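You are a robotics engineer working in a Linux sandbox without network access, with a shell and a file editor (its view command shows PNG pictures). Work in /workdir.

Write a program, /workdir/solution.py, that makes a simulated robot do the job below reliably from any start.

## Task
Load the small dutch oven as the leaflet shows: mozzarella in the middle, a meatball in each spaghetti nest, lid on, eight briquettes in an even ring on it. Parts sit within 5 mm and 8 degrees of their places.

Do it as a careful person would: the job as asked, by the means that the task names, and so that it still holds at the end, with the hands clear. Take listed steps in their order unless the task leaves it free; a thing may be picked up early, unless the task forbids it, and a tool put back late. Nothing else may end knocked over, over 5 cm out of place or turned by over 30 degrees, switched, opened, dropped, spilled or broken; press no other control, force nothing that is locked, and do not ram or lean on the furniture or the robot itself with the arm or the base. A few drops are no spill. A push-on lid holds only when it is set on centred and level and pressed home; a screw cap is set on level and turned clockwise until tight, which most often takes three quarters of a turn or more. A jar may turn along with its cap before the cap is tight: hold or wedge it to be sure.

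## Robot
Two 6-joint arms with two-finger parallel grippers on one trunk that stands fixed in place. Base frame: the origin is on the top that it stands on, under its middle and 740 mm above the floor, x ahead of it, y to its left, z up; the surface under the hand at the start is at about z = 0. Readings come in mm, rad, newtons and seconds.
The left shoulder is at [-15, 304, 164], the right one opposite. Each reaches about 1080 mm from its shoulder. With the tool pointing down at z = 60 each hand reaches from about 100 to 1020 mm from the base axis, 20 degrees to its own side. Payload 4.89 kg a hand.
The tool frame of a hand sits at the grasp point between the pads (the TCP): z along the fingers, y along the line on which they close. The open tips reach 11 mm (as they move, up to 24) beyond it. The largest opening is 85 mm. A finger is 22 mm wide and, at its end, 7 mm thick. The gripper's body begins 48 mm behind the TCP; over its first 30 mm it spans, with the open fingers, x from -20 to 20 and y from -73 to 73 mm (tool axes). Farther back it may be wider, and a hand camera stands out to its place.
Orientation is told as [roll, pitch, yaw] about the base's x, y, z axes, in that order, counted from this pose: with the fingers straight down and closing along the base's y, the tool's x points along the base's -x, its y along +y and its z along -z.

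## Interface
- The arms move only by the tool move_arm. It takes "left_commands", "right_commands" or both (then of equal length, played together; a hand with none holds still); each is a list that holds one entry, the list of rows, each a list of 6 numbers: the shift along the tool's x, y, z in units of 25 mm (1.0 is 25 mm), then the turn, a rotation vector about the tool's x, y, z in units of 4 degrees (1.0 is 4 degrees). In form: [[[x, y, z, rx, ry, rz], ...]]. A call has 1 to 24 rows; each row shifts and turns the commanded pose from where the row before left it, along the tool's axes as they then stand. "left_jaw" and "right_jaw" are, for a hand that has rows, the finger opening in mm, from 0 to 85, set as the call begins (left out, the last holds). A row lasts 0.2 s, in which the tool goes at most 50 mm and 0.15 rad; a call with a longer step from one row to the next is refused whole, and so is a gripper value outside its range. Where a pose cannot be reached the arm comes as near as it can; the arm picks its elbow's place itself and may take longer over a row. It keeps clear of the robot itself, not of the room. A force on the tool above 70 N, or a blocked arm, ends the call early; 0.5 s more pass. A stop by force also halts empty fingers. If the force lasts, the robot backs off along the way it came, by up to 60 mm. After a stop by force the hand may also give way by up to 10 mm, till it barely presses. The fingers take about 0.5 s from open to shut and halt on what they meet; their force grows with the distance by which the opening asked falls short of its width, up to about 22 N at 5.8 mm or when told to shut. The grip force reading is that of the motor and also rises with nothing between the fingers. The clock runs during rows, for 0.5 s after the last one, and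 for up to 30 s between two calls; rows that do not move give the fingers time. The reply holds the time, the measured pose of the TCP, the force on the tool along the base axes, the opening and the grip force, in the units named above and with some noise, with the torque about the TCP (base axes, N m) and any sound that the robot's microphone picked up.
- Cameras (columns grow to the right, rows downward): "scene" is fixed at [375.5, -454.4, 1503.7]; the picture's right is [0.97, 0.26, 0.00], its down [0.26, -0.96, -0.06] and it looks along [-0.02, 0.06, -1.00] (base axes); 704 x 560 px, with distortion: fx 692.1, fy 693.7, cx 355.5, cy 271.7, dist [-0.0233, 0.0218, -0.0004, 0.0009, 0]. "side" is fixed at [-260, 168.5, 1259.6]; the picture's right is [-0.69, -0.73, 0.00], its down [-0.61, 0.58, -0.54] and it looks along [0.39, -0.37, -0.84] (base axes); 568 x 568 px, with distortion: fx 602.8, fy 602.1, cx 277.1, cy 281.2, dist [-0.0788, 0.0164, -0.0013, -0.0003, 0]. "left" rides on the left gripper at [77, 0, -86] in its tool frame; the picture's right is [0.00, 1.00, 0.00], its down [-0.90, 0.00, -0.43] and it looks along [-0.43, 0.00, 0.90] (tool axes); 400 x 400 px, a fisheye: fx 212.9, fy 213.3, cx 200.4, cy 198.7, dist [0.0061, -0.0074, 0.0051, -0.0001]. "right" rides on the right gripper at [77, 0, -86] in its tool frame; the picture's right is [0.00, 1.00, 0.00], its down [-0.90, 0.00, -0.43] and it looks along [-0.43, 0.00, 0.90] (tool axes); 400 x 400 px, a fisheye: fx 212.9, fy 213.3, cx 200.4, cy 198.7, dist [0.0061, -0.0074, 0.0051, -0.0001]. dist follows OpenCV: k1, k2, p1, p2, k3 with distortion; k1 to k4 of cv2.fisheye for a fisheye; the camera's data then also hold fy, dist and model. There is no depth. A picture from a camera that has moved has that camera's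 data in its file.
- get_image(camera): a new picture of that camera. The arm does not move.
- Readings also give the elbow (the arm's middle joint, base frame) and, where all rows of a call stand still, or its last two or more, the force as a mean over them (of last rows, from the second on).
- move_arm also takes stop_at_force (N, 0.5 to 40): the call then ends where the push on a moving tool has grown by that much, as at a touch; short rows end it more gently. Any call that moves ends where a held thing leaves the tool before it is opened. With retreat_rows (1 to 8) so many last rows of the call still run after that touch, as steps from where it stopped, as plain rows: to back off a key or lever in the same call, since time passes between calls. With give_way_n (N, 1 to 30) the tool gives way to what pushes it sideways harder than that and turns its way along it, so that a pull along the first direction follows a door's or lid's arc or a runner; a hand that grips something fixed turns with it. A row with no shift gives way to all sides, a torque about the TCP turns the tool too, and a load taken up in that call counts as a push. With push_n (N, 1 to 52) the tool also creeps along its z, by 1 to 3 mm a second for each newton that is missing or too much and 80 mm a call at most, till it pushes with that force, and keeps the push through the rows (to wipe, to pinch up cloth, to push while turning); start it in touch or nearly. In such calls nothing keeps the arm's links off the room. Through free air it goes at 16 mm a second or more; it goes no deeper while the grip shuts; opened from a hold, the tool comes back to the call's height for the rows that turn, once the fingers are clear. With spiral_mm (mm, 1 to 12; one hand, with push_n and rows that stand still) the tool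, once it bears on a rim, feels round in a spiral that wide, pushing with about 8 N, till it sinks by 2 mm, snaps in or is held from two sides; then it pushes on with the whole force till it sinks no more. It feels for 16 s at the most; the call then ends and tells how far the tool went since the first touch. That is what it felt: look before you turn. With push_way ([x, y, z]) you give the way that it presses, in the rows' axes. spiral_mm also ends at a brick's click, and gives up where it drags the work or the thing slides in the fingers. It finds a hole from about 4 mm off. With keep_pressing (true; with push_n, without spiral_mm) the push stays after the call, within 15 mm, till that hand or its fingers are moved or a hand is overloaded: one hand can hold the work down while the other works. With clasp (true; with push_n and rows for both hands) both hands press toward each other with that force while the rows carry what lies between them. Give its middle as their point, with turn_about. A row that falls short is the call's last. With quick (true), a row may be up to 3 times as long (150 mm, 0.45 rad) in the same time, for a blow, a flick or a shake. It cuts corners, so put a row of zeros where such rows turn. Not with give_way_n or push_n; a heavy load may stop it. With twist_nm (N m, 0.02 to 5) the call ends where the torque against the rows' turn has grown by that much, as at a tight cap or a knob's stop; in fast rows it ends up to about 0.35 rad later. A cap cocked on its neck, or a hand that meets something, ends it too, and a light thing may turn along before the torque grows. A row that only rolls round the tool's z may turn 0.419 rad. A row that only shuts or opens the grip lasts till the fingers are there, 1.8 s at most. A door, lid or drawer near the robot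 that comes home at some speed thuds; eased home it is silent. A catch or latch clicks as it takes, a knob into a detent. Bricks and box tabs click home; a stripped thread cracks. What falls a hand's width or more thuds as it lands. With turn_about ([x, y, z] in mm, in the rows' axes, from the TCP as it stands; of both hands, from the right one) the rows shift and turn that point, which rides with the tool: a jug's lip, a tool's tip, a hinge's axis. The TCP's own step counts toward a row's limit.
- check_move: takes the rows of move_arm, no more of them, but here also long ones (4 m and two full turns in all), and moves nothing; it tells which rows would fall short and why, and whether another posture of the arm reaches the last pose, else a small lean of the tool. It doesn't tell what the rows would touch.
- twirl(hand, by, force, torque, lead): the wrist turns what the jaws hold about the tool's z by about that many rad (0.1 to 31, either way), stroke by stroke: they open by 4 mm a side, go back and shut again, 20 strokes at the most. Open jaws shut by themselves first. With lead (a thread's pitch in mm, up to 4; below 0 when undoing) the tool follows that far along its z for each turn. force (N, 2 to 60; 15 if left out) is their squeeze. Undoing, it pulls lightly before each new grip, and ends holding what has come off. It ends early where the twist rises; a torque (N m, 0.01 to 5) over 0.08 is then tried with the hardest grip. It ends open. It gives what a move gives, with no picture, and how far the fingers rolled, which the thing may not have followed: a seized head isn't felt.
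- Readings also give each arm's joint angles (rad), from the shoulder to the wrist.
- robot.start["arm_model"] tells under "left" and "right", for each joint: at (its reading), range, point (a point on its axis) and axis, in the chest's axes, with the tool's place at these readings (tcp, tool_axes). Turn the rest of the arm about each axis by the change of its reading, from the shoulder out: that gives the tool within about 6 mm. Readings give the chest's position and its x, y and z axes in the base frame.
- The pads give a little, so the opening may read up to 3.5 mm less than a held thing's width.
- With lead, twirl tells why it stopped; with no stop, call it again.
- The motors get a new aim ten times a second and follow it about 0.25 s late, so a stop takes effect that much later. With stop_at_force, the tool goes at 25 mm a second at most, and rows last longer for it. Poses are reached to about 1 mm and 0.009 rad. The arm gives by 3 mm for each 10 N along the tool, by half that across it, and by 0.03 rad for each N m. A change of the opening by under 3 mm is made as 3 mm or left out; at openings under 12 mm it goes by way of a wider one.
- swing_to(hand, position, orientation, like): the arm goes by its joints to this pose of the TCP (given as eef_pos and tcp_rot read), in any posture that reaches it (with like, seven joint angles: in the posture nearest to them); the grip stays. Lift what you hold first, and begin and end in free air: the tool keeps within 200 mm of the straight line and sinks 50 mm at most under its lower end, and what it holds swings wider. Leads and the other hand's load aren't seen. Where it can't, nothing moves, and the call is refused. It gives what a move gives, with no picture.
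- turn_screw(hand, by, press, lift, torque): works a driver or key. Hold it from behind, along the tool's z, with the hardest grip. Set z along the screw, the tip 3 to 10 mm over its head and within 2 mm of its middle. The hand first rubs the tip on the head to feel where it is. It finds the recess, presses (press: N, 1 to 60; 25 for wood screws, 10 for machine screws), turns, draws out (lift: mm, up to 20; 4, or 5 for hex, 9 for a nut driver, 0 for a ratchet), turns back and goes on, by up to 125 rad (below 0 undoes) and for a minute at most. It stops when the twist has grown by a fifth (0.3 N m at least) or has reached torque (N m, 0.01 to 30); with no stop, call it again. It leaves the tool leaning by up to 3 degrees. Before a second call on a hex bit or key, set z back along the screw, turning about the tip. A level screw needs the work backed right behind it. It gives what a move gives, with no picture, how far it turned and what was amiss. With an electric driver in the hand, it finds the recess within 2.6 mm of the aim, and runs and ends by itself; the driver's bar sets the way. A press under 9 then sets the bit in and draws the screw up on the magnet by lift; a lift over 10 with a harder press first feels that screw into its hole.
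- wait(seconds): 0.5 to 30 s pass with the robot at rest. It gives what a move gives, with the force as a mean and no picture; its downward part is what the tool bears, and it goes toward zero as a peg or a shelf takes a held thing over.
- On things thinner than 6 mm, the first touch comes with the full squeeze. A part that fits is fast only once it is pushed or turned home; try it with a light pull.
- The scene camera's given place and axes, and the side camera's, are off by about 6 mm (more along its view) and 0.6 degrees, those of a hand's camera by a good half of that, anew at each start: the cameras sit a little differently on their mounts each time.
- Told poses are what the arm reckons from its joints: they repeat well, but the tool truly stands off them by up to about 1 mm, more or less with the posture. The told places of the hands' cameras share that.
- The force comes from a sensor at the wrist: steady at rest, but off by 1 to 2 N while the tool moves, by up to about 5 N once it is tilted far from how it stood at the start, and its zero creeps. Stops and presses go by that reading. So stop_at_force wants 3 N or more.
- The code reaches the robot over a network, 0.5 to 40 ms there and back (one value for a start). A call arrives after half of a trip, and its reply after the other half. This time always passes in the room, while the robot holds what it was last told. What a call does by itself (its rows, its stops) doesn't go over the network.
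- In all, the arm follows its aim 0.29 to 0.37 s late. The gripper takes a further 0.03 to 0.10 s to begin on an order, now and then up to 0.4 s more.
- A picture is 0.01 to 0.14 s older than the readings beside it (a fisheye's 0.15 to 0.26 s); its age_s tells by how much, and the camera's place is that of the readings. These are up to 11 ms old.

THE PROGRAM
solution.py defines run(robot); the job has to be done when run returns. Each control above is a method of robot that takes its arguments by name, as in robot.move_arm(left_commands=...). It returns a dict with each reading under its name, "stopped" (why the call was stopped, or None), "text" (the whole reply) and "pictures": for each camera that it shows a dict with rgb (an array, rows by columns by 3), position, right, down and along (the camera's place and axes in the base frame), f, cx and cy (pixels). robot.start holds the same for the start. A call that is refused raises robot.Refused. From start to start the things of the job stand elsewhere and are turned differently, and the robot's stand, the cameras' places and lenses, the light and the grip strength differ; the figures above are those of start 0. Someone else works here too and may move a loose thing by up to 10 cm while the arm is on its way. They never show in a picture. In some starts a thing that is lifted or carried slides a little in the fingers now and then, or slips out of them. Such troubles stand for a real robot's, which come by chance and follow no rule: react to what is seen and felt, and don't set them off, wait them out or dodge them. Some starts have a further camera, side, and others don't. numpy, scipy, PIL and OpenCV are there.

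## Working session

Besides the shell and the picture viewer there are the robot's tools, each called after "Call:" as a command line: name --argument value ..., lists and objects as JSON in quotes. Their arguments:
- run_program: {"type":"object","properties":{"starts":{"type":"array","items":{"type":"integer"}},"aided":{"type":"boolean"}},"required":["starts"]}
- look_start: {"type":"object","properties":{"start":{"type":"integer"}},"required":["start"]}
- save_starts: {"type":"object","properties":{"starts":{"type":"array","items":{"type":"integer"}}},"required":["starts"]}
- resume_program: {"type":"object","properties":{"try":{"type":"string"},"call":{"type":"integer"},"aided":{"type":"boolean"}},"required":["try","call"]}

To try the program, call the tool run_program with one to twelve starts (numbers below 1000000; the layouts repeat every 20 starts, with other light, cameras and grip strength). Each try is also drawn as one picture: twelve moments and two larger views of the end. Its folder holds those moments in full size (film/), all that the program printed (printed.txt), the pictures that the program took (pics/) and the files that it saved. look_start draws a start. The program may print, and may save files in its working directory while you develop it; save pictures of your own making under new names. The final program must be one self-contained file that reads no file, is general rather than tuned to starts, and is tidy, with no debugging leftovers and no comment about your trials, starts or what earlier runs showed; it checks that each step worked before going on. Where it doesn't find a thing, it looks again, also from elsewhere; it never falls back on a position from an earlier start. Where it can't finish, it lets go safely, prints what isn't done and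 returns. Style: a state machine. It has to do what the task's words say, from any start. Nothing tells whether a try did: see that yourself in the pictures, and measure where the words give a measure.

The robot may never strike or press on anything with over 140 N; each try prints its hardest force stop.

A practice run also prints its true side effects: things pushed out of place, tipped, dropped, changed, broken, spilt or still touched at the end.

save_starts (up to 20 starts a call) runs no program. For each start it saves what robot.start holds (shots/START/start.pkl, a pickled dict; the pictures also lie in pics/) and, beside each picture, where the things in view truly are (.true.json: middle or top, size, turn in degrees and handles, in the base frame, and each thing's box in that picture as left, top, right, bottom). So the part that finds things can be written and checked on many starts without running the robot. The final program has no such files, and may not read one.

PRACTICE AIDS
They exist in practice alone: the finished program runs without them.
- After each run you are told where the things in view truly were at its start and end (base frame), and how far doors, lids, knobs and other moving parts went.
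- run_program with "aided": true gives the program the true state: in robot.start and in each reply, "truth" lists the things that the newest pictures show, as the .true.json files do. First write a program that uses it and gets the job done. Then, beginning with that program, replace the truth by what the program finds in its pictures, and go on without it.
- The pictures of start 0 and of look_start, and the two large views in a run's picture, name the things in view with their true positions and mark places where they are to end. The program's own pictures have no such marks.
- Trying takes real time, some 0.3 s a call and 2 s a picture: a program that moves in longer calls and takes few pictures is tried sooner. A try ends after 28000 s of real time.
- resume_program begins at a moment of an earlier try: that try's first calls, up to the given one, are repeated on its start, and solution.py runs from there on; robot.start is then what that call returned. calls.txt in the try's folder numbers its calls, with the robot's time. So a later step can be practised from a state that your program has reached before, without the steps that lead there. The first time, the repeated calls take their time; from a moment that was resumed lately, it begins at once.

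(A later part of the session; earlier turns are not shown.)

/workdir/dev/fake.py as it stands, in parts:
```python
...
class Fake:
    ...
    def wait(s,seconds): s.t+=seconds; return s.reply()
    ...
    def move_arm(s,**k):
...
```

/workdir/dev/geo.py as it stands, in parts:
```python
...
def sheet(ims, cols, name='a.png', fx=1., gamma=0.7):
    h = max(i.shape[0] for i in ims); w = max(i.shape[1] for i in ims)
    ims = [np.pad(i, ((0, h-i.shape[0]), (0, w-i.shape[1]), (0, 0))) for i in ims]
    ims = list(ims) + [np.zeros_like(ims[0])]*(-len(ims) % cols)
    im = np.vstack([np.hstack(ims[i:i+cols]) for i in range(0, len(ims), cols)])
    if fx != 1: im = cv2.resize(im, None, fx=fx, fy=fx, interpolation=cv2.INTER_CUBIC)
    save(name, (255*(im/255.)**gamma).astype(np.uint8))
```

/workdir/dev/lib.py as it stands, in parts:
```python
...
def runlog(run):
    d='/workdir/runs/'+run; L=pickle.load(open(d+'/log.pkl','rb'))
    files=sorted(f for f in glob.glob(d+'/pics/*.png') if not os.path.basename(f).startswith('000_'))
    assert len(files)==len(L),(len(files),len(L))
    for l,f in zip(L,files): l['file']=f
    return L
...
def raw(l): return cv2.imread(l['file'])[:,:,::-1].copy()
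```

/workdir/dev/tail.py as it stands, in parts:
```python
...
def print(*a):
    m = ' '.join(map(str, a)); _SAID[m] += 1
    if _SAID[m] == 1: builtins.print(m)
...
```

```bash
cd /workdir; sed -n 20,60p runs/015_start51/trace.txt | cut -c1-330; echo; sed -n 35,62p runs/015_start45/trace.txt | cut -c1-330; cat dev/tail.py; cat dev/lib.py
```

```text
    pic 6 call 26 right [182.1  16.5  72.6] [60.2  7.1]
      27 rows 4 [182.2  16.9  59.9] F [ 0.4 -0.2 -0.2] w 46.1 g 0.0  
      28 rows 10 [182.3  16.9  38. ] F [0.1 0.3 0.2] w 46.1 g 0.0  
      29 jaw 33.8 [182.2  16.8  38.2] F [ 0.2  0.2 -0.2] w 36.0 g 0.1 stopped in row 4 (right hand): the held thing left the tool; the comma 
   SNAG stopped in row 4 (right hand): the held thing left the tool; the commanded pose is now the measured one
   thing [181.   15.    5.3] q1.00 err [-1.  -1.   1.3]
RECOVER t=51 call=29 right mozzarella
      31 jaw 37.8 [182.2  16.8  38.1] F [ 0.2  0.  -0.2] w 38.1 g 0.0  
INSPECT t=58 call=33 right mozzarella
    pic 7 call 37 right [ 299.3 -364.9  156.1] [-149.9   -0.1]
    pic 8 call 41 right [ 338.7 -295.9  118.7] [74.7 12.8]
   oven [ 324.1 -349.6    0. ] 0.4 done 0 cpu 0.4
APPROACH t=75 call=41 right mozzarella
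   thing [181.   15.    5.3] q1.00 err [-1.  -1.   1.3]
MEASURE t=81 call=43 left mozzarella
    pic 9 call 47 left [ 324.8 -293.7  307.7] [89.8 13. ]
    pic 10 call 50 left [ 385.  -331.5  158. ] [15.2 12.8]
    pic 11 call 53 left [ 363.8 -240.7  217.3] [45.1 13. ]
    pic 12 call 56 left [ 325.1 -363.8  217.4] [89.9 13. ]
   known {'lid': 1, 'nest': 3, 'meat': 3, 'briq': 2, 'mozz': 1}
   known {'lid': 1, 'nest': 3, 'meat': 3, 'briq': 2, 'mozz': 1}
   known {'lid': 1, 'nest': 3, 'meat': 3, 'briq': 2, 'mozz': 1}
   known {'lid': 1, 'nest': 3, 'meat': 3, 'briq': 2, 'mozz': 1}
   measured oven [ 325.2 -349.7    0. ] 0.4 mount [3.99, -3.04, 0.53, -0.19, 0.11, 0.08]
INSPECT t=99 call=56 left mozzarella
    pic 13 call 60 left [ 325.1 -378.2  157. ] [-90.    0.2]
    pic 14 call 63 left [ 292.8 -331.8  128.3] [150.   -0.1]
   oven [ 325.2 -350.1    0. ] 0.4 done 0 cpu 0.5
APPROACH t=118 call=63 left mozzarella
    pic 15 call 67 left [234.6   0.5  94.9] [-15.1  12.7]
   thing [181.6  15.8   4. ] q0.97 err [-0.4 -0.2 -0. ]
PICK t=128 call=67 left mozzarella
      68 jaw 46.0 [234.5   0.5  94.9] F [-0.4 -0.1  0.2] w 46.4 g 0.1  
    pic 16 call 71 left [185.1  13.8  71.4] [-29.8  13.9]
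      72 rows 4 [184.8  13.7  58.3] F [0.1 0.3 0.7] w 46.4 g 0.0  
      73 rows 10 [184.8  14.   35.9] F [ 0.3 -0.6  0.3] w 46.4 g 0.0  
      74 jaw 33.8 [184.9  14.   36.2] F [0.2 0.  1.2] w 34.4 g 0.1 stopped in row 4 (left hand): the held thing left the tool; the comman 
   SNAG stopped in row 4 (left hand): the held thing left the tool; the commanded pose is now the measured one
   thing [181.6  15.6   3.5] q0.97 err [-0.4 -0.4 -0.5]
RECOVER t=138 call=74 left mozzarella
      76 jaw 39.4 [184.9  14.   36.2] F [ 0.  -0.1  0.8] w 39.2 g 0.1  

   thing [219.5 405.8   4. ] q1.00 err [-0.5 -0.2  0. ]
PICK t=81 call=44 left mozzarella
      45 jaw 46.0 [267.1 380.4  93.6] F [ 0.1  0.  -0.3] w 46.4 g 0.0  
    pic 12 call 48 left [227.1 403.8  71.1] [-15.   28.1]
      49 rows 4 [226.9 403.7  56.6] F [-0.2  0.4  0.2] w 46.4 g 0.0  
      50 rows 10 [227.6 404.   34.8] F [-0.4  0.4 -0.3] w 46.4 g 0.0  
      51 jaw 33.8 [227.5 403.1  35. ] F [-0.3  0.6 -0.5] w 33.6 g 0.0 stopped in row 4 (left hand): the held thing left the tool; the comman 
   SNAG stopped in row 4 (left hand): the held thing left the tool; the commanded pose is now the measured one
   thing [219.5 406.    3.9] q1.00 err [-0.5  0.  -0.1]
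RECOVER t=91 call=51 left mozzarella
      53 jaw 39.0 [227.5 403.2  35.1] F [-0.2  0.4 -0.2] w 38.8 g 0.0  
INSPECT t=97 call=55 left mozzarella
    pic 13 call 58 left [310.1 -54.1 145.2] [-104.9   13.3]
    pic 14 call 61 left [378.6  14.6 118.9] [14.7 13.1]
   oven [324.6  -0.1   0. ] 0.1 done 0 cpu 0.5
APPROACH t=107 call=61 left mozzarella
    pic 15 call 65 left [279.1 440.3  77.5] [30.3 25. ]
   thing [219.6 405.7   4. ] q1.00 err [ 0.6 -0.3 -0. ]
PICK t=114 call=65 left mozzarella
      66 jaw 46.0 [279.1 440.3  77.5] F [-1.1  0.1  0.2] w 46.4 g 0.0  
    pic 16 call 69 left [227.6 404.4  70.2] [-14.9  27.8]
      70 rows 4 [226.8 403.6  55.6] F [-0.6 -0.2 -0.3] w 46.4 g 0.1  
      71 rows 10 [227.3 403.2  34. ] F [-1.   1.  -0.5] w 46.4 g 0.1  
      72 jaw 33.8 [227.3 403.2  34. ] F [-0.8  1.  -0.4] w 34.4 g 0.1  
   SNAG the fingers missed the mozzarella
   thing [219.4 405.6   3.1] q1.00 err [ 0.4 -0.4 -0.9]
RECOVER t=125 call=72 left mozzarella
      74 jaw 39.4 [227.3 403.2  34. ] F [-0.8  0.8 -0.3] w 39.2 g 0.1  


# ================================================================ DEV
import pickle, time, traceback
CHEAT = __CHEAT__
_T = dict(truth=None, log=[], out=open("trace.txt", "w"), job=None, state=None, time=0, n=0)
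_K = {'mozz': MOZZARELLA, 'nest': NEST, 'meat': MEATBALL, 'briq': BRIQUETTE, 'lid': LID}
np.set_printoptions(precision=1, suppress=True, linewidth=200)
def _p(*a): builtins.print(*a, file=_T['out'], flush=True)
import builtins
_SAID = Counter()
def print(*a):
    m = ' '.join(map(str, a)); _SAID[m] += 1
    if _SAID[m] == 1: builtins.print(m)
def _true(kind): return [t for t in _T['truth'] or [] if any(n in t['name'] and k is kind for n, k in _K.items())]
def _err(spot):
    ts = _true(spot.kind)
    if not ts: return '(no truth)'
    t = min(ts, key=lambda t: apart(np.array(t['centre']), spot.place))
    d = spot.place - np.array([*t['centre'][:2], t['foot_top_z'][0]])
    return '%s%s%s' % (d, ' y%.0f' % (wrap(spot.yaw - t['yaw'] * DEG, spot.kind.period) / DEG) if spot.kind.period else '', ' TILT%d' % t['tilt'] if t['tilt'] > 2 else '')
class _Robot:
    def __init__(s, r): s.r = r; s.start = r.start; s.Refused = r.Refused
    def __getattr__(s, name):
        def call(**k):
            rep = getattr(s.r, name)(**k); _T['n'] += 1
            _T['time'] = rep.get('time_s', _T['time'])
            if name == 'get_image':
                _T['truth'] = rep.get('truth'); j = _T['job']; a = j.arm if j.arm.side == k['camera'] else j.arm.other
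                _T['log'].append(dict(cam=k['camera'], opening=a.opening, mount=a.mount, truth=_T['truth'], state=_T['state'], n=_T['n'], pose=a.pose.copy(),
                                      oven=j.room.oven and (j.room.oven.place.copy(), j.room.oven.yaw), thing=j.thing and (j.thing.kind.name, j.thing.place.copy(), j.thing.yaw)))
                _p('    pic', len(_T['log']) - 1, 'call', _T['n'], k['camera'], a.pose[:3], a.pose[3:] / DEG)
            elif name == 'move_arm':
                side = 'left' if 'left_commands' in k else 'right'
                if rep['stopped'] or 'stop_at_force' in k or side + '_jaw' in k and k[side + '_jaw'] < 85 or 'ound' in rep['text']:
                    _p('     ', _T['n'], 'jaw %.1f' % k[side + '_jaw'] if side + '_jaw' in k else 'rows %d' % len(k[side + '_commands'][0]), np.array(rep[side + '_eef_pos']), 'F', np.array(rep[side + '_contact_force']),
                       'w', rep[side + '_gripper_width'], 'g', rep[side + '_grasp_force'], (rep['stopped'] or '')[:70], rep['text'][rep['text'].find('ound') - 1:][:70] if 'ound' in rep['text'] else '')
            elif name == 'check_move' and 'short' in rep['text']: _p('      check:', rep['text'][:200])
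            return rep
        return call
def _wrap(name):
    f = getattr(Job, name)
    def g(self):
        _T['state'] = name; t0 = time.process_time()
        _p('%s t=%.0f call=%d %s %s' % (name.upper(), _T['time'], _T['n'], self.arm.side, self.goal.kind.name if self.goal else ''))
        try: return f(self)
        except Snag as e: _p('   SNAG', e); raise
        finally:
            if name in ('approach', 'pick') and self.thing: _p('   thing', self.thing.place, 'q%.2f' % self.thing.match, 'err', _err(self.thing))
            if name == 'measure': _p('   measured oven', self.room.oven.place, '%.1f' % (self.room.oven.yaw / DEG), 'mount', self.arm.mount is not None and np.r_[self.arm.mount[:3], self.arm.mount[3:] / DEG].round(2).tolist())
            if name == 'inspect':
                _p('   oven', self.room.oven.place, '%.1f' % (self.room.oven.yaw / DEG), 'done', len(self.done), 'cpu %.1f' % (time.process_time() - t0))
                for t in self.room.things:
                    if self.room.on_oven(t) and (t.place[2] > 50 or not self.room.covered()):
                        gs = min((self.goal_of(s) for s in range(len(PLAN)) if PLAN[s][0] is t.kind), key=lambda g: apart(g.place, t.place))
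                        _p('     ', t.kind.name[:4], 'off goal', t.place - gs.place, '%.0f' % (wrap(t.yaw - gs.yaw, t.kind.period) / DEG) if t.kind.period else '', 'q%.2f' % t.match, 'err', _err(t), 'tilt %.1f' % (t.tilt / DEG) if t.tilt else '')
    setattr(Job, name, g)
for _s in State:
    if _s is not State.END: _wrap(_s.name.lower())
_scan = Job.scan
def _scan2(self, view, centre, reach, renew=True):
    _scan(self, view, centre, reach, renew)
    room = self.room
    if _T['truth'] is not None and renew:
        for t in room.things:
            ts = _true(t.kind)
            if apart(t.place, centre) < reach and room.shows(view, t) and not any(apart(np.array(x['centre']), t.place) < 10 for x in ts): _p('   GHOST', t.kind.name, t.place, 'q%.2f' % t.match)
    if reach > 200: _p('   known', dict(Counter(t.kind.name[:4] for t in room.things)))
Job.scan = _scan2
_fl = fit_lid
def fit_lid(views, rough):
    r = _fl(views, rough)
    if _T['state'] in ('place', 'pick'): _p('   lid fit', r and (r.place, round(r.tilt / DEG, 1), round(r.yaw / DEG, 1)), [(t['centre'], t['tilt'], t['yaw']) for t in _true(LID)])
    return r
_sv = Arm.view
def _view(self):
    v = _sv(self); j = _T['job']
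    if self.load and self.load is not LID and _true(self.load):
        t = min(_true(self.load), key=lambda t: length(np.array(t['centre']) - self.pose[:3])); pose = grip_poses(Spot(np.zeros(3), 0, self.load), j.held[0], [0], np.array([j.held[1]]))[0, 0]
        _p('   in hand', (np.array(t['centre']) - self.pose[:3]) @ self.axes - (UP * self.load.height / 2 - pose[:3]) @ tool_axes(pose), 'tilt', t['tilt'], 'yaw %.0f' % (wrap(t['yaw'] * DEG - self.pose[3], math.pi / 2) / DEG) if self.load.period else '')
    return v
Arm.view = _view
def run(robot):
    job = _T['job'] = Job(_Robot(robot))
    try: job.run()
    except Exception: _p(traceback.format_exc()); print(traceback.format_exc()[-600:])
    print('time %.0f calls %d pics %d cpu %.0f snags %d' % (_T['time'], _T['n'], len(_T['log']), time.process_time(), job.snags), 'retries', {k: v for k, v in job.tries.items() if v > 1}, 'repeats', [v for v in _SAID.values() if v > 1])
    pickle.dump(_T['log'], open('log.pkl', 'wb'))
import os, sys, json, pickle, glob
for _p in ('p_head','p_view','p_kit','p_find','p_arm','p_room','p_move','p_job'):
    _f='/workdir/dev/'+_p+'.py'
    if os.path.exists(_f): exec(compile(open(_f).read(),_f,'exec'))
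from geo import start, truth, save, sheet, runpics
def loadview(path, opening=None, mount=np.zeros(6)):
    d=json.load(open(path[:-4]+'.json')); d['rgb']=cv2.imread(path)[:,:,::-1].copy(); return View(d,opening,mount)
def startviews(s):
    st=start(s); return {k:View(p, 85 if k in('left','right') else None) for k,p in st['pictures'].items()}
def top(v,c,hx,hy,step): 
    im,seen=v.sample(v.rgb,level_grid(np.array(c,float),hx,hy,step)); return im.clip(0,255).astype(np.uint8)[::-1,::-1].copy()
def runlog(run):
    d='/workdir/runs/'+run; L=pickle.load(open(d+'/log.pkl','rb'))
    files=sorted(f for f in glob.glob(d+'/pics/*.png') if not os.path.basename(f).startswith('000_'))
    assert len(files)==len(L),(len(files),len(L))
    for l,f in zip(L,files): l['file']=f
    return L
def logview(l,mount=None):
    m=l['mount'] if mount is None else mount
    return loadview(l['file'],l['opening'],np.zeros(6) if m is None else m)
def raw(l): return cv2.imread(l['file'])[:,:,::-1].copy()
```

```bash
cd /workdir; for r in runs/01[2345]_start*; do echo "== $r"; grep -A2 -E "jaw 3[345]\.[258] " $r/trace.txt | grep -v "^--" | head -3 | cut -c1-150; done 2>/dev/null | head -190
```

```text
== runs/012_start0
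      28 jaw 34.5 [239.7  -7.6  36.6] F [0.2 0.  0.4] w 35.2 g 2.9  
   thing [237.7  -8.5   3.8] q0.87 err [-2.3 -1.5 -0.2]
PLACE t=50 call=29 right mozzarella
== runs/012_start1
== runs/012_start13
      48 jaw 34.5 [179.6 278.1  33.4] F [ 0.3 -0.7  0.9] w 35.3 g 2.1  
   thing [176.6 283.1   1.2] q0.98 err [ 1.6 -0.9 -2.8]
PLACE t=90 call=49 left mozzarella
== runs/012_start17
      32 jaw 34.5 [ 157.8 -131.4   33.8] F [-0.4 -0.5  1.1] w 35.2 g 1.5  
   thing [ 156.5 -133.5    0.9] q0.81 err [ 3.5 -0.5 -3.1]
PLACE t=54 call=33 right mozzarella
== runs/012_start5
      47 jaw 34.5 [227.6 404.6  32.5] F [2.4 1.  1.5] w 35.2 g 1.7  
   thing [219.7 406.7   1.2] q0.87 err [-0.3  0.7 -2.8]
PLACE t=90 call=48 left mozzarella
== runs/012_start9
      69 jaw 34.5 [114.6 112.3  34.8] F [ 0.1 -0.4  0.2] w 35.3 g 1.9  
   thing [113.  113.2   2.2] q0.80 err [ 0.  -0.8 -1.8]
PLACE t=120 call=70 left mozzarella
== runs/013_start22
      29 jaw 34.2 [ 228.  -104.    35.7] F [0.1 0.9 1. ] w 35.2 g 1.9  
   thing [ 225.8 -105.2    2.3] q0.93 err [ 0.8 -0.2 -1.7]
PLACE t=53 call=30 right mozzarella
== runs/013_start23
      32 jaw 34.2 [180.  -35.   35.6] F [-0.5  0.5  0.5] w 35.1 g 2.5  
   thing [177.9 -33.9   2.5] q0.88 err [ 0.9 -0.9 -1.5]
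PLACE t=56 call=33 right mozzarella
== runs/013_start24
      62 jaw 34.2 [142.3 263.3  32.6] F [-0.1  0.   0.6] w 35.3 g 1.2  
   thing [140.  271.4   1.6] q0.73 err [ 2.  -1.6 -2.4]
PLACE t=106 call=63 left mozzarella
== runs/013_start26
      30 jaw 34.2 [ 168.3 -113.6   35.7] F [-0.2  0.1  0.2] w 35.2 g 2.5  
   thing [ 167.4 -115.9    3.1] q0.85 err [ 0.4 -0.9 -0.9]
PLACE t=55 call=31 right mozzarella
== runs/013_start27
      35 jaw 34.2 [202.1  60.5  35.4] F [0.  0.2 0.3] w 35.1 g 2.6  
   thing [200.7  61.8   2.6] q0.90 err [-1.3 -0.2 -1.4]
PLACE t=60 call=36 right mozzarella
== runs/013_start28
== runs/013_start30
== runs/013_start31
      152 jaw 34.2 [180.   13.7  37.8] F [1.1 0.  0.2] w 35.1 g 1.7  
   thing [180.7  15.5   4.3] q0.95 err [-1.3 -0.5  0.3]
PLACE t=258 call=153 left mozzarella
== runs/013_start32
      28 jaw 34.2 [ 170.6 -134.3   36.4] F [ 0.5 -0.3  0.6] w 34.7 g 2.4  
   thing [ 168.5 -136.3    4.4] q0.90 err [ 0.5 -0.3  0.4]
PLACE t=51 call=29 right mozzarella
== runs/013_start34
== runs/013_start35
== runs/013_start36
      88 jaw 34.2 [159.  186.6  37.1] F [0.6 0.3 0.7] w 35.2 g 1.4  
   thing [158.2 190.6   4.9] q0.78 err [-0.8 -1.4  0.9]
PLACE t=163 call=89 right mozzarella
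== runs/014_start13
      48 jaw 34.2 [178.2 278.7  35.3] F [-0.3 -0.4  1.5] w 35.3 g 2.0  
   thing [175.1 283.6   3.3] q0.92 err [ 0.1 -0.4 -0.7]
PLACE t=86 call=49 left mozzarella
== runs/014_start22
      32 jaw 34.2 [ 227.3 -104.8   36.6] F [-0.3  0.9  1. ] w 35.2 g 1.9  
   thing [ 225.4 -106.     3.7] q1.00 err [ 0.4 -1.  -0.3]
PLACE t=54 call=33 right mozzarella
== runs/014_start23
      32 jaw 34.2 [178.4 -32.3  35.1] F [-0.1  0.2  1.6] w 35.1 g 2.3  
   thing [177.4 -34.    2.7] q0.97 err [ 0.4 -1.  -1.3]
PLACE t=54 call=33 right mozzarella
== runs/014_start28
      31 jaw 34.2 [232.  -90.7  35.3] F [-0.2  0.1  0.6] w 34.8 g 2.7  
   thing [230.6 -92.    2.8] q1.00 err [-0.4  1.  -1.2]
PLACE t=52 call=32 right mozzarella
== runs/014_start30
      47 jaw 34.2 [238.6 394.1  35.1] F [-0.7 -0.8  0. ] w 35.1 g 1.9  
   thing [232.2 396.3   3.8] q1.00 err [-0.8  0.3 -0.2]
PLACE t=86 call=48 left mozzarella
== runs/014_start32
      32 jaw 34.2 [ 169.2 -135.1   34.9] F [-0.3  0.   0.3] w 34.7 g 1.6  
   thing [ 167.4 -136.3    3. ] q0.95 err [-0.6 -0.3 -1. ]
PLACE t=54 call=33 right mozzarella
== runs/014_start34
      35 jaw 34.2 [ 145.1 -145.9   37.2] F [-0.8 -0.5  0.3] w 34.7 g 1.2  
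   thing [ 144.3 -147.8    3.9] q1.00 err [ 0.3  0.2 -0.1]
PLACE t=57 call=36 right mozzarella
== runs/014_start35
      55 jaw 34.2 [213.2 407.9  33.9] F [0.4 0.7 0.5] w 35.2 g 2.0  
   thing [205.4 410.    3.4] q1.00 err [-0.6 -0.  -0.6]
PLACE t=104 call=56 left mozzarella
== runs/014_start36
      47 jaw 34.2 [160.  187.4  35.1] F [ 1.4 -0.8  0.6] w 35.2 g 1.2 stopped in row 4 (left hand): the held thing left the tool; the comman 
   SNAG stopped in row 4 (left hand): the held thing left the tool; the commanded pose is now the measured one
   thing [158.4 191.6   2.7] q0.98 err [-0.6 -0.4 -1.3]
== runs/014_start38
      52 jaw 34.2 [238.2 270.5  35.6] F [0.4 0.2 0. ] w 35.3 g 1.5  
   thing [235.4 273.3   3.3] q0.85 err [ 0.4  0.3 -0.7]
PLACE t=96 call=53 left mozzarella
== runs/014_start39
      91 jaw 34.2 [187.7 281.   35.2] F [0.  0.8 1.8] w 35.2 g 2.3  
      92 rows 5 [187.6 280.4  69.8] F [0.3 1.2 0.1] w 34.6 g 0.0 stopped in row 5 (left hand): the held thing left the tool; the comman 
   SNAG stopped in row 5 (left hand): the held thing left the tool; the commanded pose is now the measured one
== runs/014_start9
      28 jaw 34.2 [116.6 111.2  35.9] F [0.4 0.  0.8] w 34.7 g 2.2  
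   thing [113.  113.    2.8] q0.98 err [-0.  -1.  -1.2]
PLACE t=48 call=29 right mozzarella
== runs/015_start40
      29 jaw 33.8 [240.8  -6.   35.6] F [ 0.4  0.1 -0.3] w 34.3 g 4.9  
   thing [238.9  -7.    3. ] q0.93 err [-1.1 -0.  -1. ]
PLACE t=52 call=30 right mozzarella
== runs/015_start41
      36 jaw 33.8 [194.7 143.2  34.9] F [0.4 0.1 0.3] w 34.0 g 0.3 stopped in row 4 (right hand): the held thing left the tool; the comma 
   SNAG stopped in row 4 (right hand): the held thing left the tool; the commanded pose is now the measured one
   thing [194.2 145.5   2.6] q1.00 err [-0.8  0.5 -1.4]
== runs/015_start43
      32 jaw 33.8 [177.4 -32.6  36.3] F [1.2 0.2 0.2] w 34.0 g 0.1 stopped in row 4 (right hand): the held thing left the tool; the comma 
   SNAG stopped in row 4 (right hand): the held thing left the tool; the commanded pose is now the measured one
   thing [176.3 -34.6   3.4] q1.00 err [-0.7 -1.6 -0.6]
== runs/015_start44
      88 jaw 33.8 [139.5 265.3  35.4] F [-1.4 -0.9  0.4] w 35.2 g 2.4 stopped in row 4 (left hand): the held thing left the tool; the comman 
   SNAG stopped in row 4 (left hand): the held thing left the tool; the commanded pose is now the measured one
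   thing [137.5 272.7   3.6] q0.92 err [-0.5 -0.3 -0.4]
== runs/015_start45
      51 jaw 33.8 [227.5 403.1  35. ] F [-0.3  0.6 -0.5] w 33.6 g 0.0 stopped in row 4 (left hand): the held thing left the tool; the comman 
   SNAG stopped in row 4 (left hand): the held thing left the tool; the commanded pose is now the measured one
   thing [219.5 406.    3.9] q1.00 err [-0.5  0.  -0.1]
== runs/015_start46
      35 jaw 33.8 [ 168.9 -114.3   37.2] F [-0.7  0.2 -0.3] w 33.6 g 0.0 stopped in row 4 (right hand): the held thing left the tool; the comma 
   SNAG stopped in row 4 (right hand): the held thing left the tool; the commanded pose is now the measured one
   thing [ 167.  -115.4    4.4] q1.00 err [ 0.  -0.4  0.4]
== runs/015_start47
      29 jaw 33.8 [202.4  63.1  36.1] F [0. 0. 0.] w 35.0 g 2.3  
   thing [201.   62.8   3.2] q0.97 err [-1.   0.8 -0.8]
PLACE t=52 call=30 right mozzarella
== runs/015_start49
      31 jaw 33.8 [115.6 111.8  35.2] F [-0.2  0.2  0.4] w 34.7 g 1.7 stopped in row 4 (right hand): the held thing left the tool; the comma 
   SNAG stopped in row 4 (right hand): the held thing left the tool; the commanded pose is now the measured one
   thing [111.7 114.4   3.4] q0.95 err [-1.3  0.4 -0.6]
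== runs/015_start51
      29 jaw 33.8 [182.2  16.8  38.2] F [ 0.2  0.2 -0.2] w 36.0 g 0.1 stopped in row 4 (right hand): the held thing left the tool; the comma 
   SNAG stopped in row 4 (right hand): the held thing left the tool; the commanded pose is now the measured one
   thing [181.   15.    5.3] q1.00 err [-1.  -1.   1.3]
== runs/015_start53
      52 jaw 33.8 [179.3 278.4  36.3] F [-0.7 -0.3 -0.2] w 34.4 g 0.9 stopped in row 4 (left hand): the held thing left the tool; the comman 
   SNAG stopped in row 4 (left hand): the held thing left the tool; the commanded pose is now the measured one
   thing [175.4 283.9   4. ] q1.00 err [ 0.4 -0.1  0. ]
== runs/015_start57
      29 jaw 33.8 [ 154.7 -131.1   36.1] F [0.  0.3 0.1] w 35.2 g 2.8  
   thing [ 153.8 -132.6    3.3] q1.00 err [ 0.8  0.4 -0.7]
PLACE t=52 call=30 right mozzarella
== runs/015_start59
      49 jaw 33.8 [187.9 279.9  35.2] F [1.4 0.  0.1] w 34.0 g 0.1 stopped in row 4 (left hand): the held thing left the tool; the comman 
   SNAG stopped in row 4 (left hand): the held thing left the tool; the commanded pose is now the measured one
   thing [184.3 285.5   3.4] q1.00 err [-0.7 -0.5 -0.6]
```

```bash
cd /workdir; ls runs/015_start51 runs/015_start51/film | head -40; cat runs/015_start51/printed.txt; sed -n 1,40p runs/015_start45/calls.txt | cut -c1-200
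```

```text
runs/015_start51:
calls.txt
film
film.png
log.pkl
pics
printed.txt
solution.py
trace.txt

runs/015_start51/film:
00_0s.png
01_27s.png
02_45s.png
03_72s.png
04_99s.png
05_132s.png
06_159s.png
07_205s.png
08_261s.png
09_327s.png
10_387s.png
11_466s.png
pick: stopped in row 4 (right hand): the held thing left the tool; the commanded pose is now the measured one
pick: stopped in row 4 (left hand): the held thing left the tool; the commanded pose is now the measured one
pick: the fingers missed the mozzarella
Not done: 1 x mozzarella, 3 x nest, 3 x meatball, 1 x lid, 8 x briquette
time 466 calls 251 pics 47 cpu 43 snags 9 retries {0: 9} repeats [7]
1 0.5 s check_move
2 3.5 s move_arm
3 3.5 s check_move
4 5.4 s move_arm
5 5.4 s get_image
6 5.5 s check_move
7 10.9 s move_arm
8 10.9 s get_image
9 11.1 s check_move
10 14.1 s move_arm
11 14.1 s get_image
12 14.4 s check_move
13 16.4 s move_arm
14 16.4 s get_image
15 23.4 s check_move
16 28.8 s move_arm
17 30.0 s move_arm
18 30.0 s get_image
19 30.3 s check_move
20 33.8 s move_arm
21 33.8 s get_image
22 35.1 s check_move
23 40.6 s move_arm
24 44.4 s move_arm
25 44.5 s check_move
26 50.0 s move_arm
27 51.1 s move_arm
28 51.1 s get_image
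29 51.2 s check_move
30 55.8 s move_arm
31 55.8 s get_image
32 56.0 s check_move
33 57.9 s move_arm
34 57.9 s get_image
35 58.1 s check_move
36 60.2 s move_arm
37 60.2 s get_image
38 66.7 s check_move
39 72.1 s move_arm
40 75.3 s move_arm
```

```bash
cd /workdir/dev; cat > t60.py <<'E'
from lib import *
for run in sys.argv[1:]:
    L=runlog(run); last=None
    print('==',run)
    for i,l in enumerate(L):
        for t in l['truth'] or []:
            if 'mozz' in t['name']:
                s=str({k:v for k,v in t.items() if k not in('box','name')})
                if s!=last: print(i,l['n'],l['state'],t['name'],s)
                last=s
E
python t60.py 015_start45 015_start51 015_start40 015_start43 | cut -c1-250
```

```text
== 015_start45
0 5 measure mozzarella piece {'centre': [220.0, 406.0, 15.0], 'size': [36.0, 36.0, 22.0], 'yaw': 77.0, 'tilt': 0, 'foot_top_z': [4.0, 26.0]}
13 58 inspect mozzarella piece {'centre': [219.0, 406.0, 15.0], 'size': [36.0, 36.0, 22.0], 'yaw': 77.0, 'tilt': 0, 'foot_top_z': [4.0, 26.0]}
21 102 inspect mozzarella piece {'centre': [219.0, 405.0, 15.0], 'size': [36.0, 36.0, 22.0], 'yaw': 77.0, 'tilt': 0, 'foot_top_z': [4.0, 26.0]}
41 209 inspect mozzarella piece {'centre': [219.0, 406.0, 15.0], 'size': [36.0, 36.0, 22.0], 'yaw': 77.0, 'tilt': 0, 'foot_top_z': [4.0, 26.0]}
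== 015_start51
0 6 measure mozzarella piece {'centre': [182.0, 16.0, 15.0], 'size': [36.0, 36.0, 22.0], 'yaw': 95.0, 'tilt': 0, 'foot_top_z': [4.0, 26.0]}
25 129 inspect mozzarella piece {'centre': [181.0, 18.0, 15.0], 'size': [36.0, 36.0, 22.0], 'yaw': 96.0, 'tilt': 0, 'foot_top_z': [4.0, 26.0]}
41 223 inspect mozzarella piece {'centre': [180.0, 18.0, 15.0], 'size': [36.0, 36.0, 22.0], 'yaw': 96.0, 'tilt': 0, 'foot_top_z': [4.0, 26.0]}
45 245 inspect mozzarella piece {'centre': [181.0, 18.0, 15.0], 'size': [36.0, 36.0, 22.0], 'yaw': 95.0, 'tilt': 0, 'foot_top_z': [4.0, 26.0]}
== 015_start40
0 6 measure mozzarella piece {'centre': [240.0, -7.0, 15.0], 'size': [36.0, 36.0, 22.0], 'yaw': 65.0, 'tilt': 0, 'foot_top_z': [4.0, 26.0]}
7 34 place mozzarella piece {'centre': [327.0, -399.0, 141.0], 'size': [36.0, 36.0, 22.0], 'yaw': 35.0, 'tilt': 0, 'foot_top_z': [130.0, 152.0]}
8 42 inspect mozzarella piece {'centre': [325.0, -399.0, 44.0], 'size': [36.0, 36.0, 22.0], 'yaw': 35.0, 'tilt': 0, 'foot_top_z': [33.0, 55.0]}
== 015_start43
0 6 measure mozzarella piece {'centre': [177.0, -33.0, 15.0], 'size': [36.0, 36.0, 22.0], 'yaw': 100.0, 'tilt': 0, 'foot_top_z': [4.0, 26.0]}
18 83 inspect mozzarella piece {'centre': [176.0, -33.0, 15.0], 'size': [36.0, 36.0, 22.0], 'yaw': 100.0, 'tilt': 0, 'foot_top_z': [4.0, 26.0]}
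22 102 place mozzarella piece {'centre': [324.0, -400.0, 142.0], 'size': [36.0, 36.0, 22.0], 'yaw': 114.0, 'tilt': 0, 'foot_top_z': [131.0, 153.0]}
23 109 recover mozzarella piece {'centre': [324.0, -400.0, 44.0], 'size': [36.0, 36.0, 22.0], 'yaw': 114.0, 'tilt': 0, 'foot_top_z': [33.0, 55.0]}
```

View /workdir/runs/015_start51/film.png

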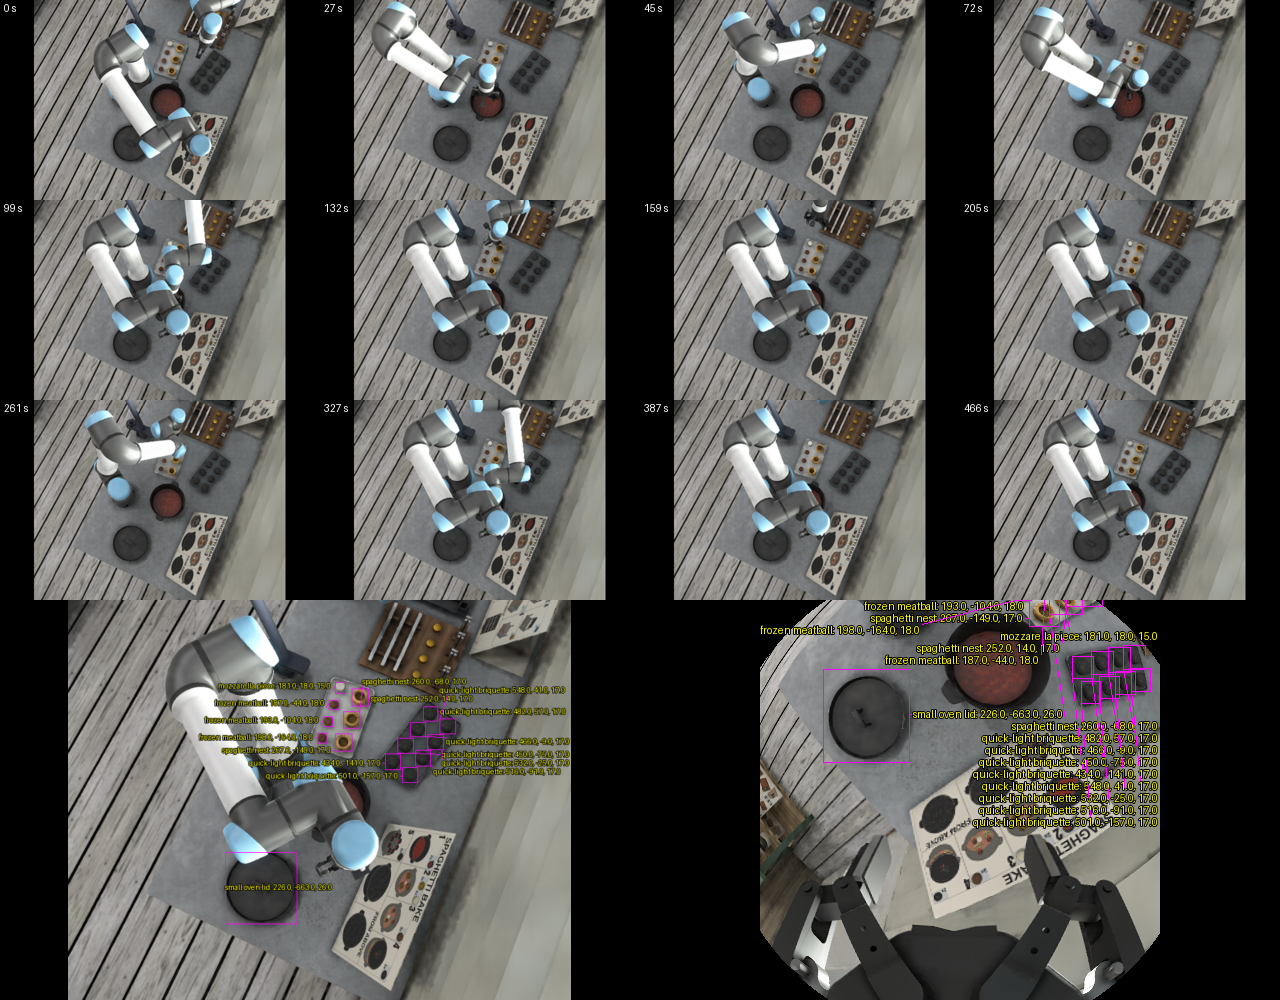

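```bash
cd /workdir/dev; cat > t61.py <<'E'
from lib import *
ims=[]
for run in sys.argv[1:]:
    L=runlog(run)
    sel=[l for l in L if l['state']=='pick'][:6]
    for l in sel:
        im=raw(l); ims.append(cv2.resize(im[130:290,120:280],None,fx=1.5,fy=1.5,interpolation=cv2.INTER_CUBIC))
sheet(ims,6)
E
python t61.py 015_start45 015_start51 015_start41; cd ..;  for s in 43 44 46 49 53 59; do echo "== $s"; grep -E "jaw 33.8|SNAG" runs/015_start$s/trace.txt | cut -c1-130; done
```

```text
== 43
      32 jaw 33.8 [177.4 -32.6  36.3] F [1.2 0.2 0.2] w 34.0 g 0.1 stopped in row 4 (right hand): the held thing left the tool; th
   SNAG stopped in row 4 (right hand): the held thing left the tool; the commanded pose is now the measured one
      75 jaw 33.8 [180.8 -35.4  36.6] F [-0.2  0.7 -0.7] w 35.4 g 1.9 stopped in row 4 (left hand): the held thing left the tool; 
   SNAG stopped in row 4 (left hand): the held thing left the tool; the commanded pose is now the measured one
      97 jaw 33.8 [180.2 -30.5  35.3] F [0.5 0.6 0.3] w 34.7 g 0.9  
   SNAG the mozzarella is no longer in the hand
== 44
      88 jaw 33.8 [139.5 265.3  35.4] F [-1.4 -0.9  0.4] w 35.2 g 2.4 stopped in row 4 (left hand): the held thing left the tool; 
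   SNAG stopped in row 4 (left hand): the held thing left the tool; the commanded pose is now the measured one
      109 jaw 33.8 [139.3 265.4  34.1] F [-0.9 -0.9  1.3] w 34.8 g 2.0  
== 46
      35 jaw 33.8 [ 168.9 -114.3   37.2] F [-0.7  0.2 -0.3] w 33.6 g 0.0 stopped in row 4 (right hand): the held thing left the to
   SNAG stopped in row 4 (right hand): the held thing left the tool; the commanded pose is now the measured one
      57 jaw 33.8 [ 167.  -113.8   36.2] F [-1.  -0.4 -1.1] w 34.0 g 0.0 stopped in row 4 (right hand): the held thing left the to
   SNAG stopped in row 4 (right hand): the held thing left the tool; the commanded pose is now the measured one
      101 jaw 33.8 [ 177.1 -113.2   34.1] F [ 1.2 -1.1 -0.3] w 34.7 g 1.1  
== 49
      31 jaw 33.8 [115.6 111.8  35.2] F [-0.2  0.2  0.4] w 34.7 g 1.7 stopped in row 4 (right hand): the held thing left the tool;
   SNAG stopped in row 4 (right hand): the held thing left the tool; the commanded pose is now the measured one
      75 jaw 33.8 [114.2 113.2  34.9] F [-0.4  0.3  0.7] w 34.7 g 0.6 stopped in row 4 (left hand): the held thing left the tool; 
   SNAG stopped in row 4 (left hand): the held thing left the tool; the commanded pose is now the measured one
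      96 jaw 33.8 [111.5 111.7  36.3] F [-0.5  0.7  0.9] w 34.7 g 2.1  
== 53
      52 jaw 33.8 [179.3 278.4  36.3] F [-0.7 -0.3 -0.2] w 34.4 g 0.9 stopped in row 4 (left hand): the held thing left the tool; 
   SNAG stopped in row 4 (left hand): the held thing left the tool; the commanded pose is now the measured one
      73 jaw 33.8 [179.1 278.6  35.2] F [-0.9 -0.5  0.5] w 34.9 g 1.5  
   SNAG the mozzarella is no longer in the hand
      103 jaw 33.8 [178.5 278.7  36.2] F [-0.4  0.   0. ] w 34.9 g 0.7  
   SNAG the fingers missed the mozzarella
      125 jaw 33.8 [177.6 277.9  34.6] F [-0.4 -0.5  0.2] w 34.4 g 0.6  
   SNAG the fingers missed the mozzarella
      147 jaw 33.8 [178.  277.8  35.6] F [-0.3 -0.7 -0.4] w 34.9 g 1.4  
   SNAG the mozzarella is no longer in the hand
      177 jaw 33.8 [177.7 278.5  34.8] F [-0.7 -0.5  0. ] w 34.4 g 0.9  
   SNAG the mozzarella is no longer in the hand
   SNAG the mozzarella is no longer in the hand
   SNAG the mozzarella is no longer in the hand
      215 jaw 33.8 [182.3 280.7  35.1] F [-0.9 -0.6  0.1] w 34.9 g 0.7  
   SNAG the fingers missed the mozzarella
      237 jaw 33.8 [182.2 280.9  35. ] F [-0.7 -0.9  0.6] w 34.9 g 1.3  
== 59
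      49 jaw 33.8 [187.9 279.9  35.2] F [1.4 0.  0.1] w 34.0 g 0.1 stopped in row 4 (left hand): the held thing left the tool; the
   SNAG stopped in row 4 (left hand): the held thing left the tool; the commanded pose is now the measured one
      71 jaw 33.8 [187.  279.9  33.6] F [ 0.8 -0.1  0.4] w 34.4 g 0.9  
   SNAG the mozzarella is no longer in the hand
```

```bash
cd /workdir; cp -r dev dev_bak4; cat > dev/g1.py <<'E'
SIDE='left'
def run(robot):
    def jaw(w,n=4):
        r=robot.move_arm(**{SIDE+'_commands':[[[0.]*6]*n],SIDE+'_jaw':w})
        return r
    def show(tag,r): print(tag,'t %.1f'%r['time_s'],'w',r[SIDE+'_gripper_width'],'g',r[SIDE+'_grasp_force'],(r['stopped'] or '')[:60])
    for ask in (36.5,36,35.6,35.2,34.8,34.4,34.0,35.2,35.6,33.6,33.2,34.4,35.2):
        r=jaw(ask+3.2); w0=r[SIDE+'_gripper_width']
        r=jaw(ask,1); a=(r[SIDE+'_gripper_width'],r[SIDE+'_grasp_force'],r['stopped'])
        r=robot.wait(seconds=1); b=(r[SIDE+'_gripper_width'],r[SIDE+'_grasp_force'])
        r=robot.wait(seconds=3); c=(r[SIDE+'_gripper_width'],r[SIDE+'_grasp_force'])
        print(ask,'from',w0,a,b,c)
    print(r['text'])
E
cp dev/g1.py solution.py
```

```text
(no output)
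```

Call:
resume_program --try "015_start45" --call 50

```text
start 45: the program ran to its end; ended at 188 s after 52 calls; force stops 0; side effects: none; picture: runs/016_start45/film.png
truly, at the start (base frame, mm): small oven lid middle [268.0, -320.0, 26.0], turned -87.0 degrees; mozzarella piece middle [220.0, 406.0, 15.0], turned 77.0 degrees; spaghetti nest middle [286.0, 382.0, 17.0], turned -103.0 degrees; frozen meatball middle [206.0, 347.0, 18.0], turned -103.0 degrees; spaghetti nest middle [267.0, 302.0, 17.0], turned -33.0 degrees; frozen meatball middle [192.0, 289.0, 18.0], turned -3.0 degrees; spaghetti nest middle [249.0, 222.0, 17.0], turned 37.0 degrees; frozen meatball middle [179.0, 230.0, 18.0], turned 97.0 degrees; quick-light briquette middle [441.0, 418.0, 17.0], turned -93.0 degrees; quick-light briquette middle [437.0, 351.0, 17.0], turned -88.0 degrees; quick-light briquette middle [432.0, 283.0, 17.0], turned -95.0 degrees; quick-light briquette middle [428.0, 215.0, 17.0], turned -98.0 degrees; quick-light briquette middle [509.0, 414.0, 17.0], turned -100.0 degrees; quick-light briquette middle [505.0, 346.0, 17.0], turned -100.0 degrees; quick-light briquette middle [500.0, 278.0, 17.0], turned -95.0 degrees; quick-light briquette middle [496.0, 211.0, 17.0], turned -100.0 degrees
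truly, at the end (base frame, mm): small oven lid middle [268.0, -320.0, 26.0], turned -87.0 degrees; mozzarella piece middle [219.0, 405.0, 15.0], turned 77.0 degrees; spaghetti nest middle [286.0, 382.0, 17.0], turned -103.0 degrees; frozen meatball middle [206.0, 347.0, 18.0], turned -103.0 degrees; spaghetti nest middle [267.0, 302.0, 17.0], turned -33.0 degrees; frozen meatball middle [192.0, 289.0, 18.0], turned -3.0 degrees; spaghetti nest middle [249.0, 222.0, 17.0], turned 37.0 degrees; frozen meatball middle [179.0, 230.0, 18.0], turned 97.0 degrees; quick-light briquette middle [441.0, 418.0, 17.0], turned -93.0 degrees; quick-light briquette middle [437.0, 351.0, 17.0], turned -88.0 degrees; quick-light briquette middle [432.0, 283.0, 17.0], turned -95.0 degrees; quick-light briquette middle [428.0, 215.0, 17.0], turned -98.0 degrees; quick-light briquette middle [509.0, 414.0, 17.0], turned -100.0 degrees; quick-light briquette middle [505.0, 346.0, 17.0], turned -100.0 degrees; quick-light briquette middle [500.0, 278.0, 17.0], turned -95.0 degrees; quick-light briquette middle [496.0, 211.0, 17.0], turned -100.0 degrees
36.5 from 40.4 (36.4, 0.0, None) (36.4, 0.0) (36.4, 0.0)
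36 from 39.2 (36.4, 0.0, None) (36.4, 0.0) (36.4, 0.0)
35.6 from 39.2 (35.6, 0.7, None) (35.6, 0.7) (35.6, 1.0)
35.2 from 38.4 (36.0, 0.4, None) (36.0, 1.1) (36.0, 0.8)
34.8 from 38.8 (35.2, 1.1, None) (35.2, 1.3) (35.2, 1.0)
34.4 from 38.4 (35.2, 2.5, None) (35.2, 2.4) (35.2, 1.3)
34.0 from 38.0 (35.2, 1.6, None) (35.2, 2.1) (35.2, 2.4)
35.2 from 38.8 (35.6, 1.0, None) (35.6, 0.8) (35.6, 1.5)
35.6 from 39.2 (35.6, 0.3, None) (35.6, 0.3) (35.6, 0.6)
33.6 from 35.6 (30.8, 16.8, 'stopped in row 1 (left hand): the held thing left the tool; the commanded pose is now the measured one') (34.0, 0.1) (34.0, 0.0)
33.2 from 36.8 (33.2, 0.6, None) (33.2, 0.1) (33.2, 0.4)
34.4 from 38.0 (34.0, 0.1, None) (34.0, 0.0) (34.0, 0.1)
35.2 from 38.0 (35.2, 0.1, None) (35.2, 0.1) (35.2, 0.0)
time_s: 188.2
left_eef_pos: [227.9, 403.1, 35.2]
left_tcp_rot: [-0.005, 0.491, -0.255]
left_contact_force: [-0.8, 0.2, -0.2]
left_mean force: [-0.6, 0.04, -0.32]
left_torque: [0.04, -0.04, 0.0]
left_gripper_width: 35.2
left_grasp_force: 0.0
left_joint angles: [-0.337, -0.269, 0.0, 2.651, 1.963, 1.833, -0.534]
left_elbow: [-44.0, 376.1, 573.9]
right_eef_pos: [350.0, -647.3, 429.3]
right_tcp_rot: [0.002, 0.004, -1.042]
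right_contact_force: [0.4, 0.8, 0.8]
right_mean force: [0.42, 0.86, 0.71]
right_torque: [-0.11, 0.09, 0.01]
right_gripper_width: 85.2
right_grasp_force: 0.1
right_joint angles: [-1.038, -0.319, 0.0, 1.621, 1.297, 1.569, 0.003]
right_elbow: [-2.0, -300.8, 566.9]
chest position: [0.2, -0.0, 163.9]
chest axes: [[1.0, 0.0, 0.0], [0.0, 1.0, 0.0], [0.0, 0.0, 1.0]]
```

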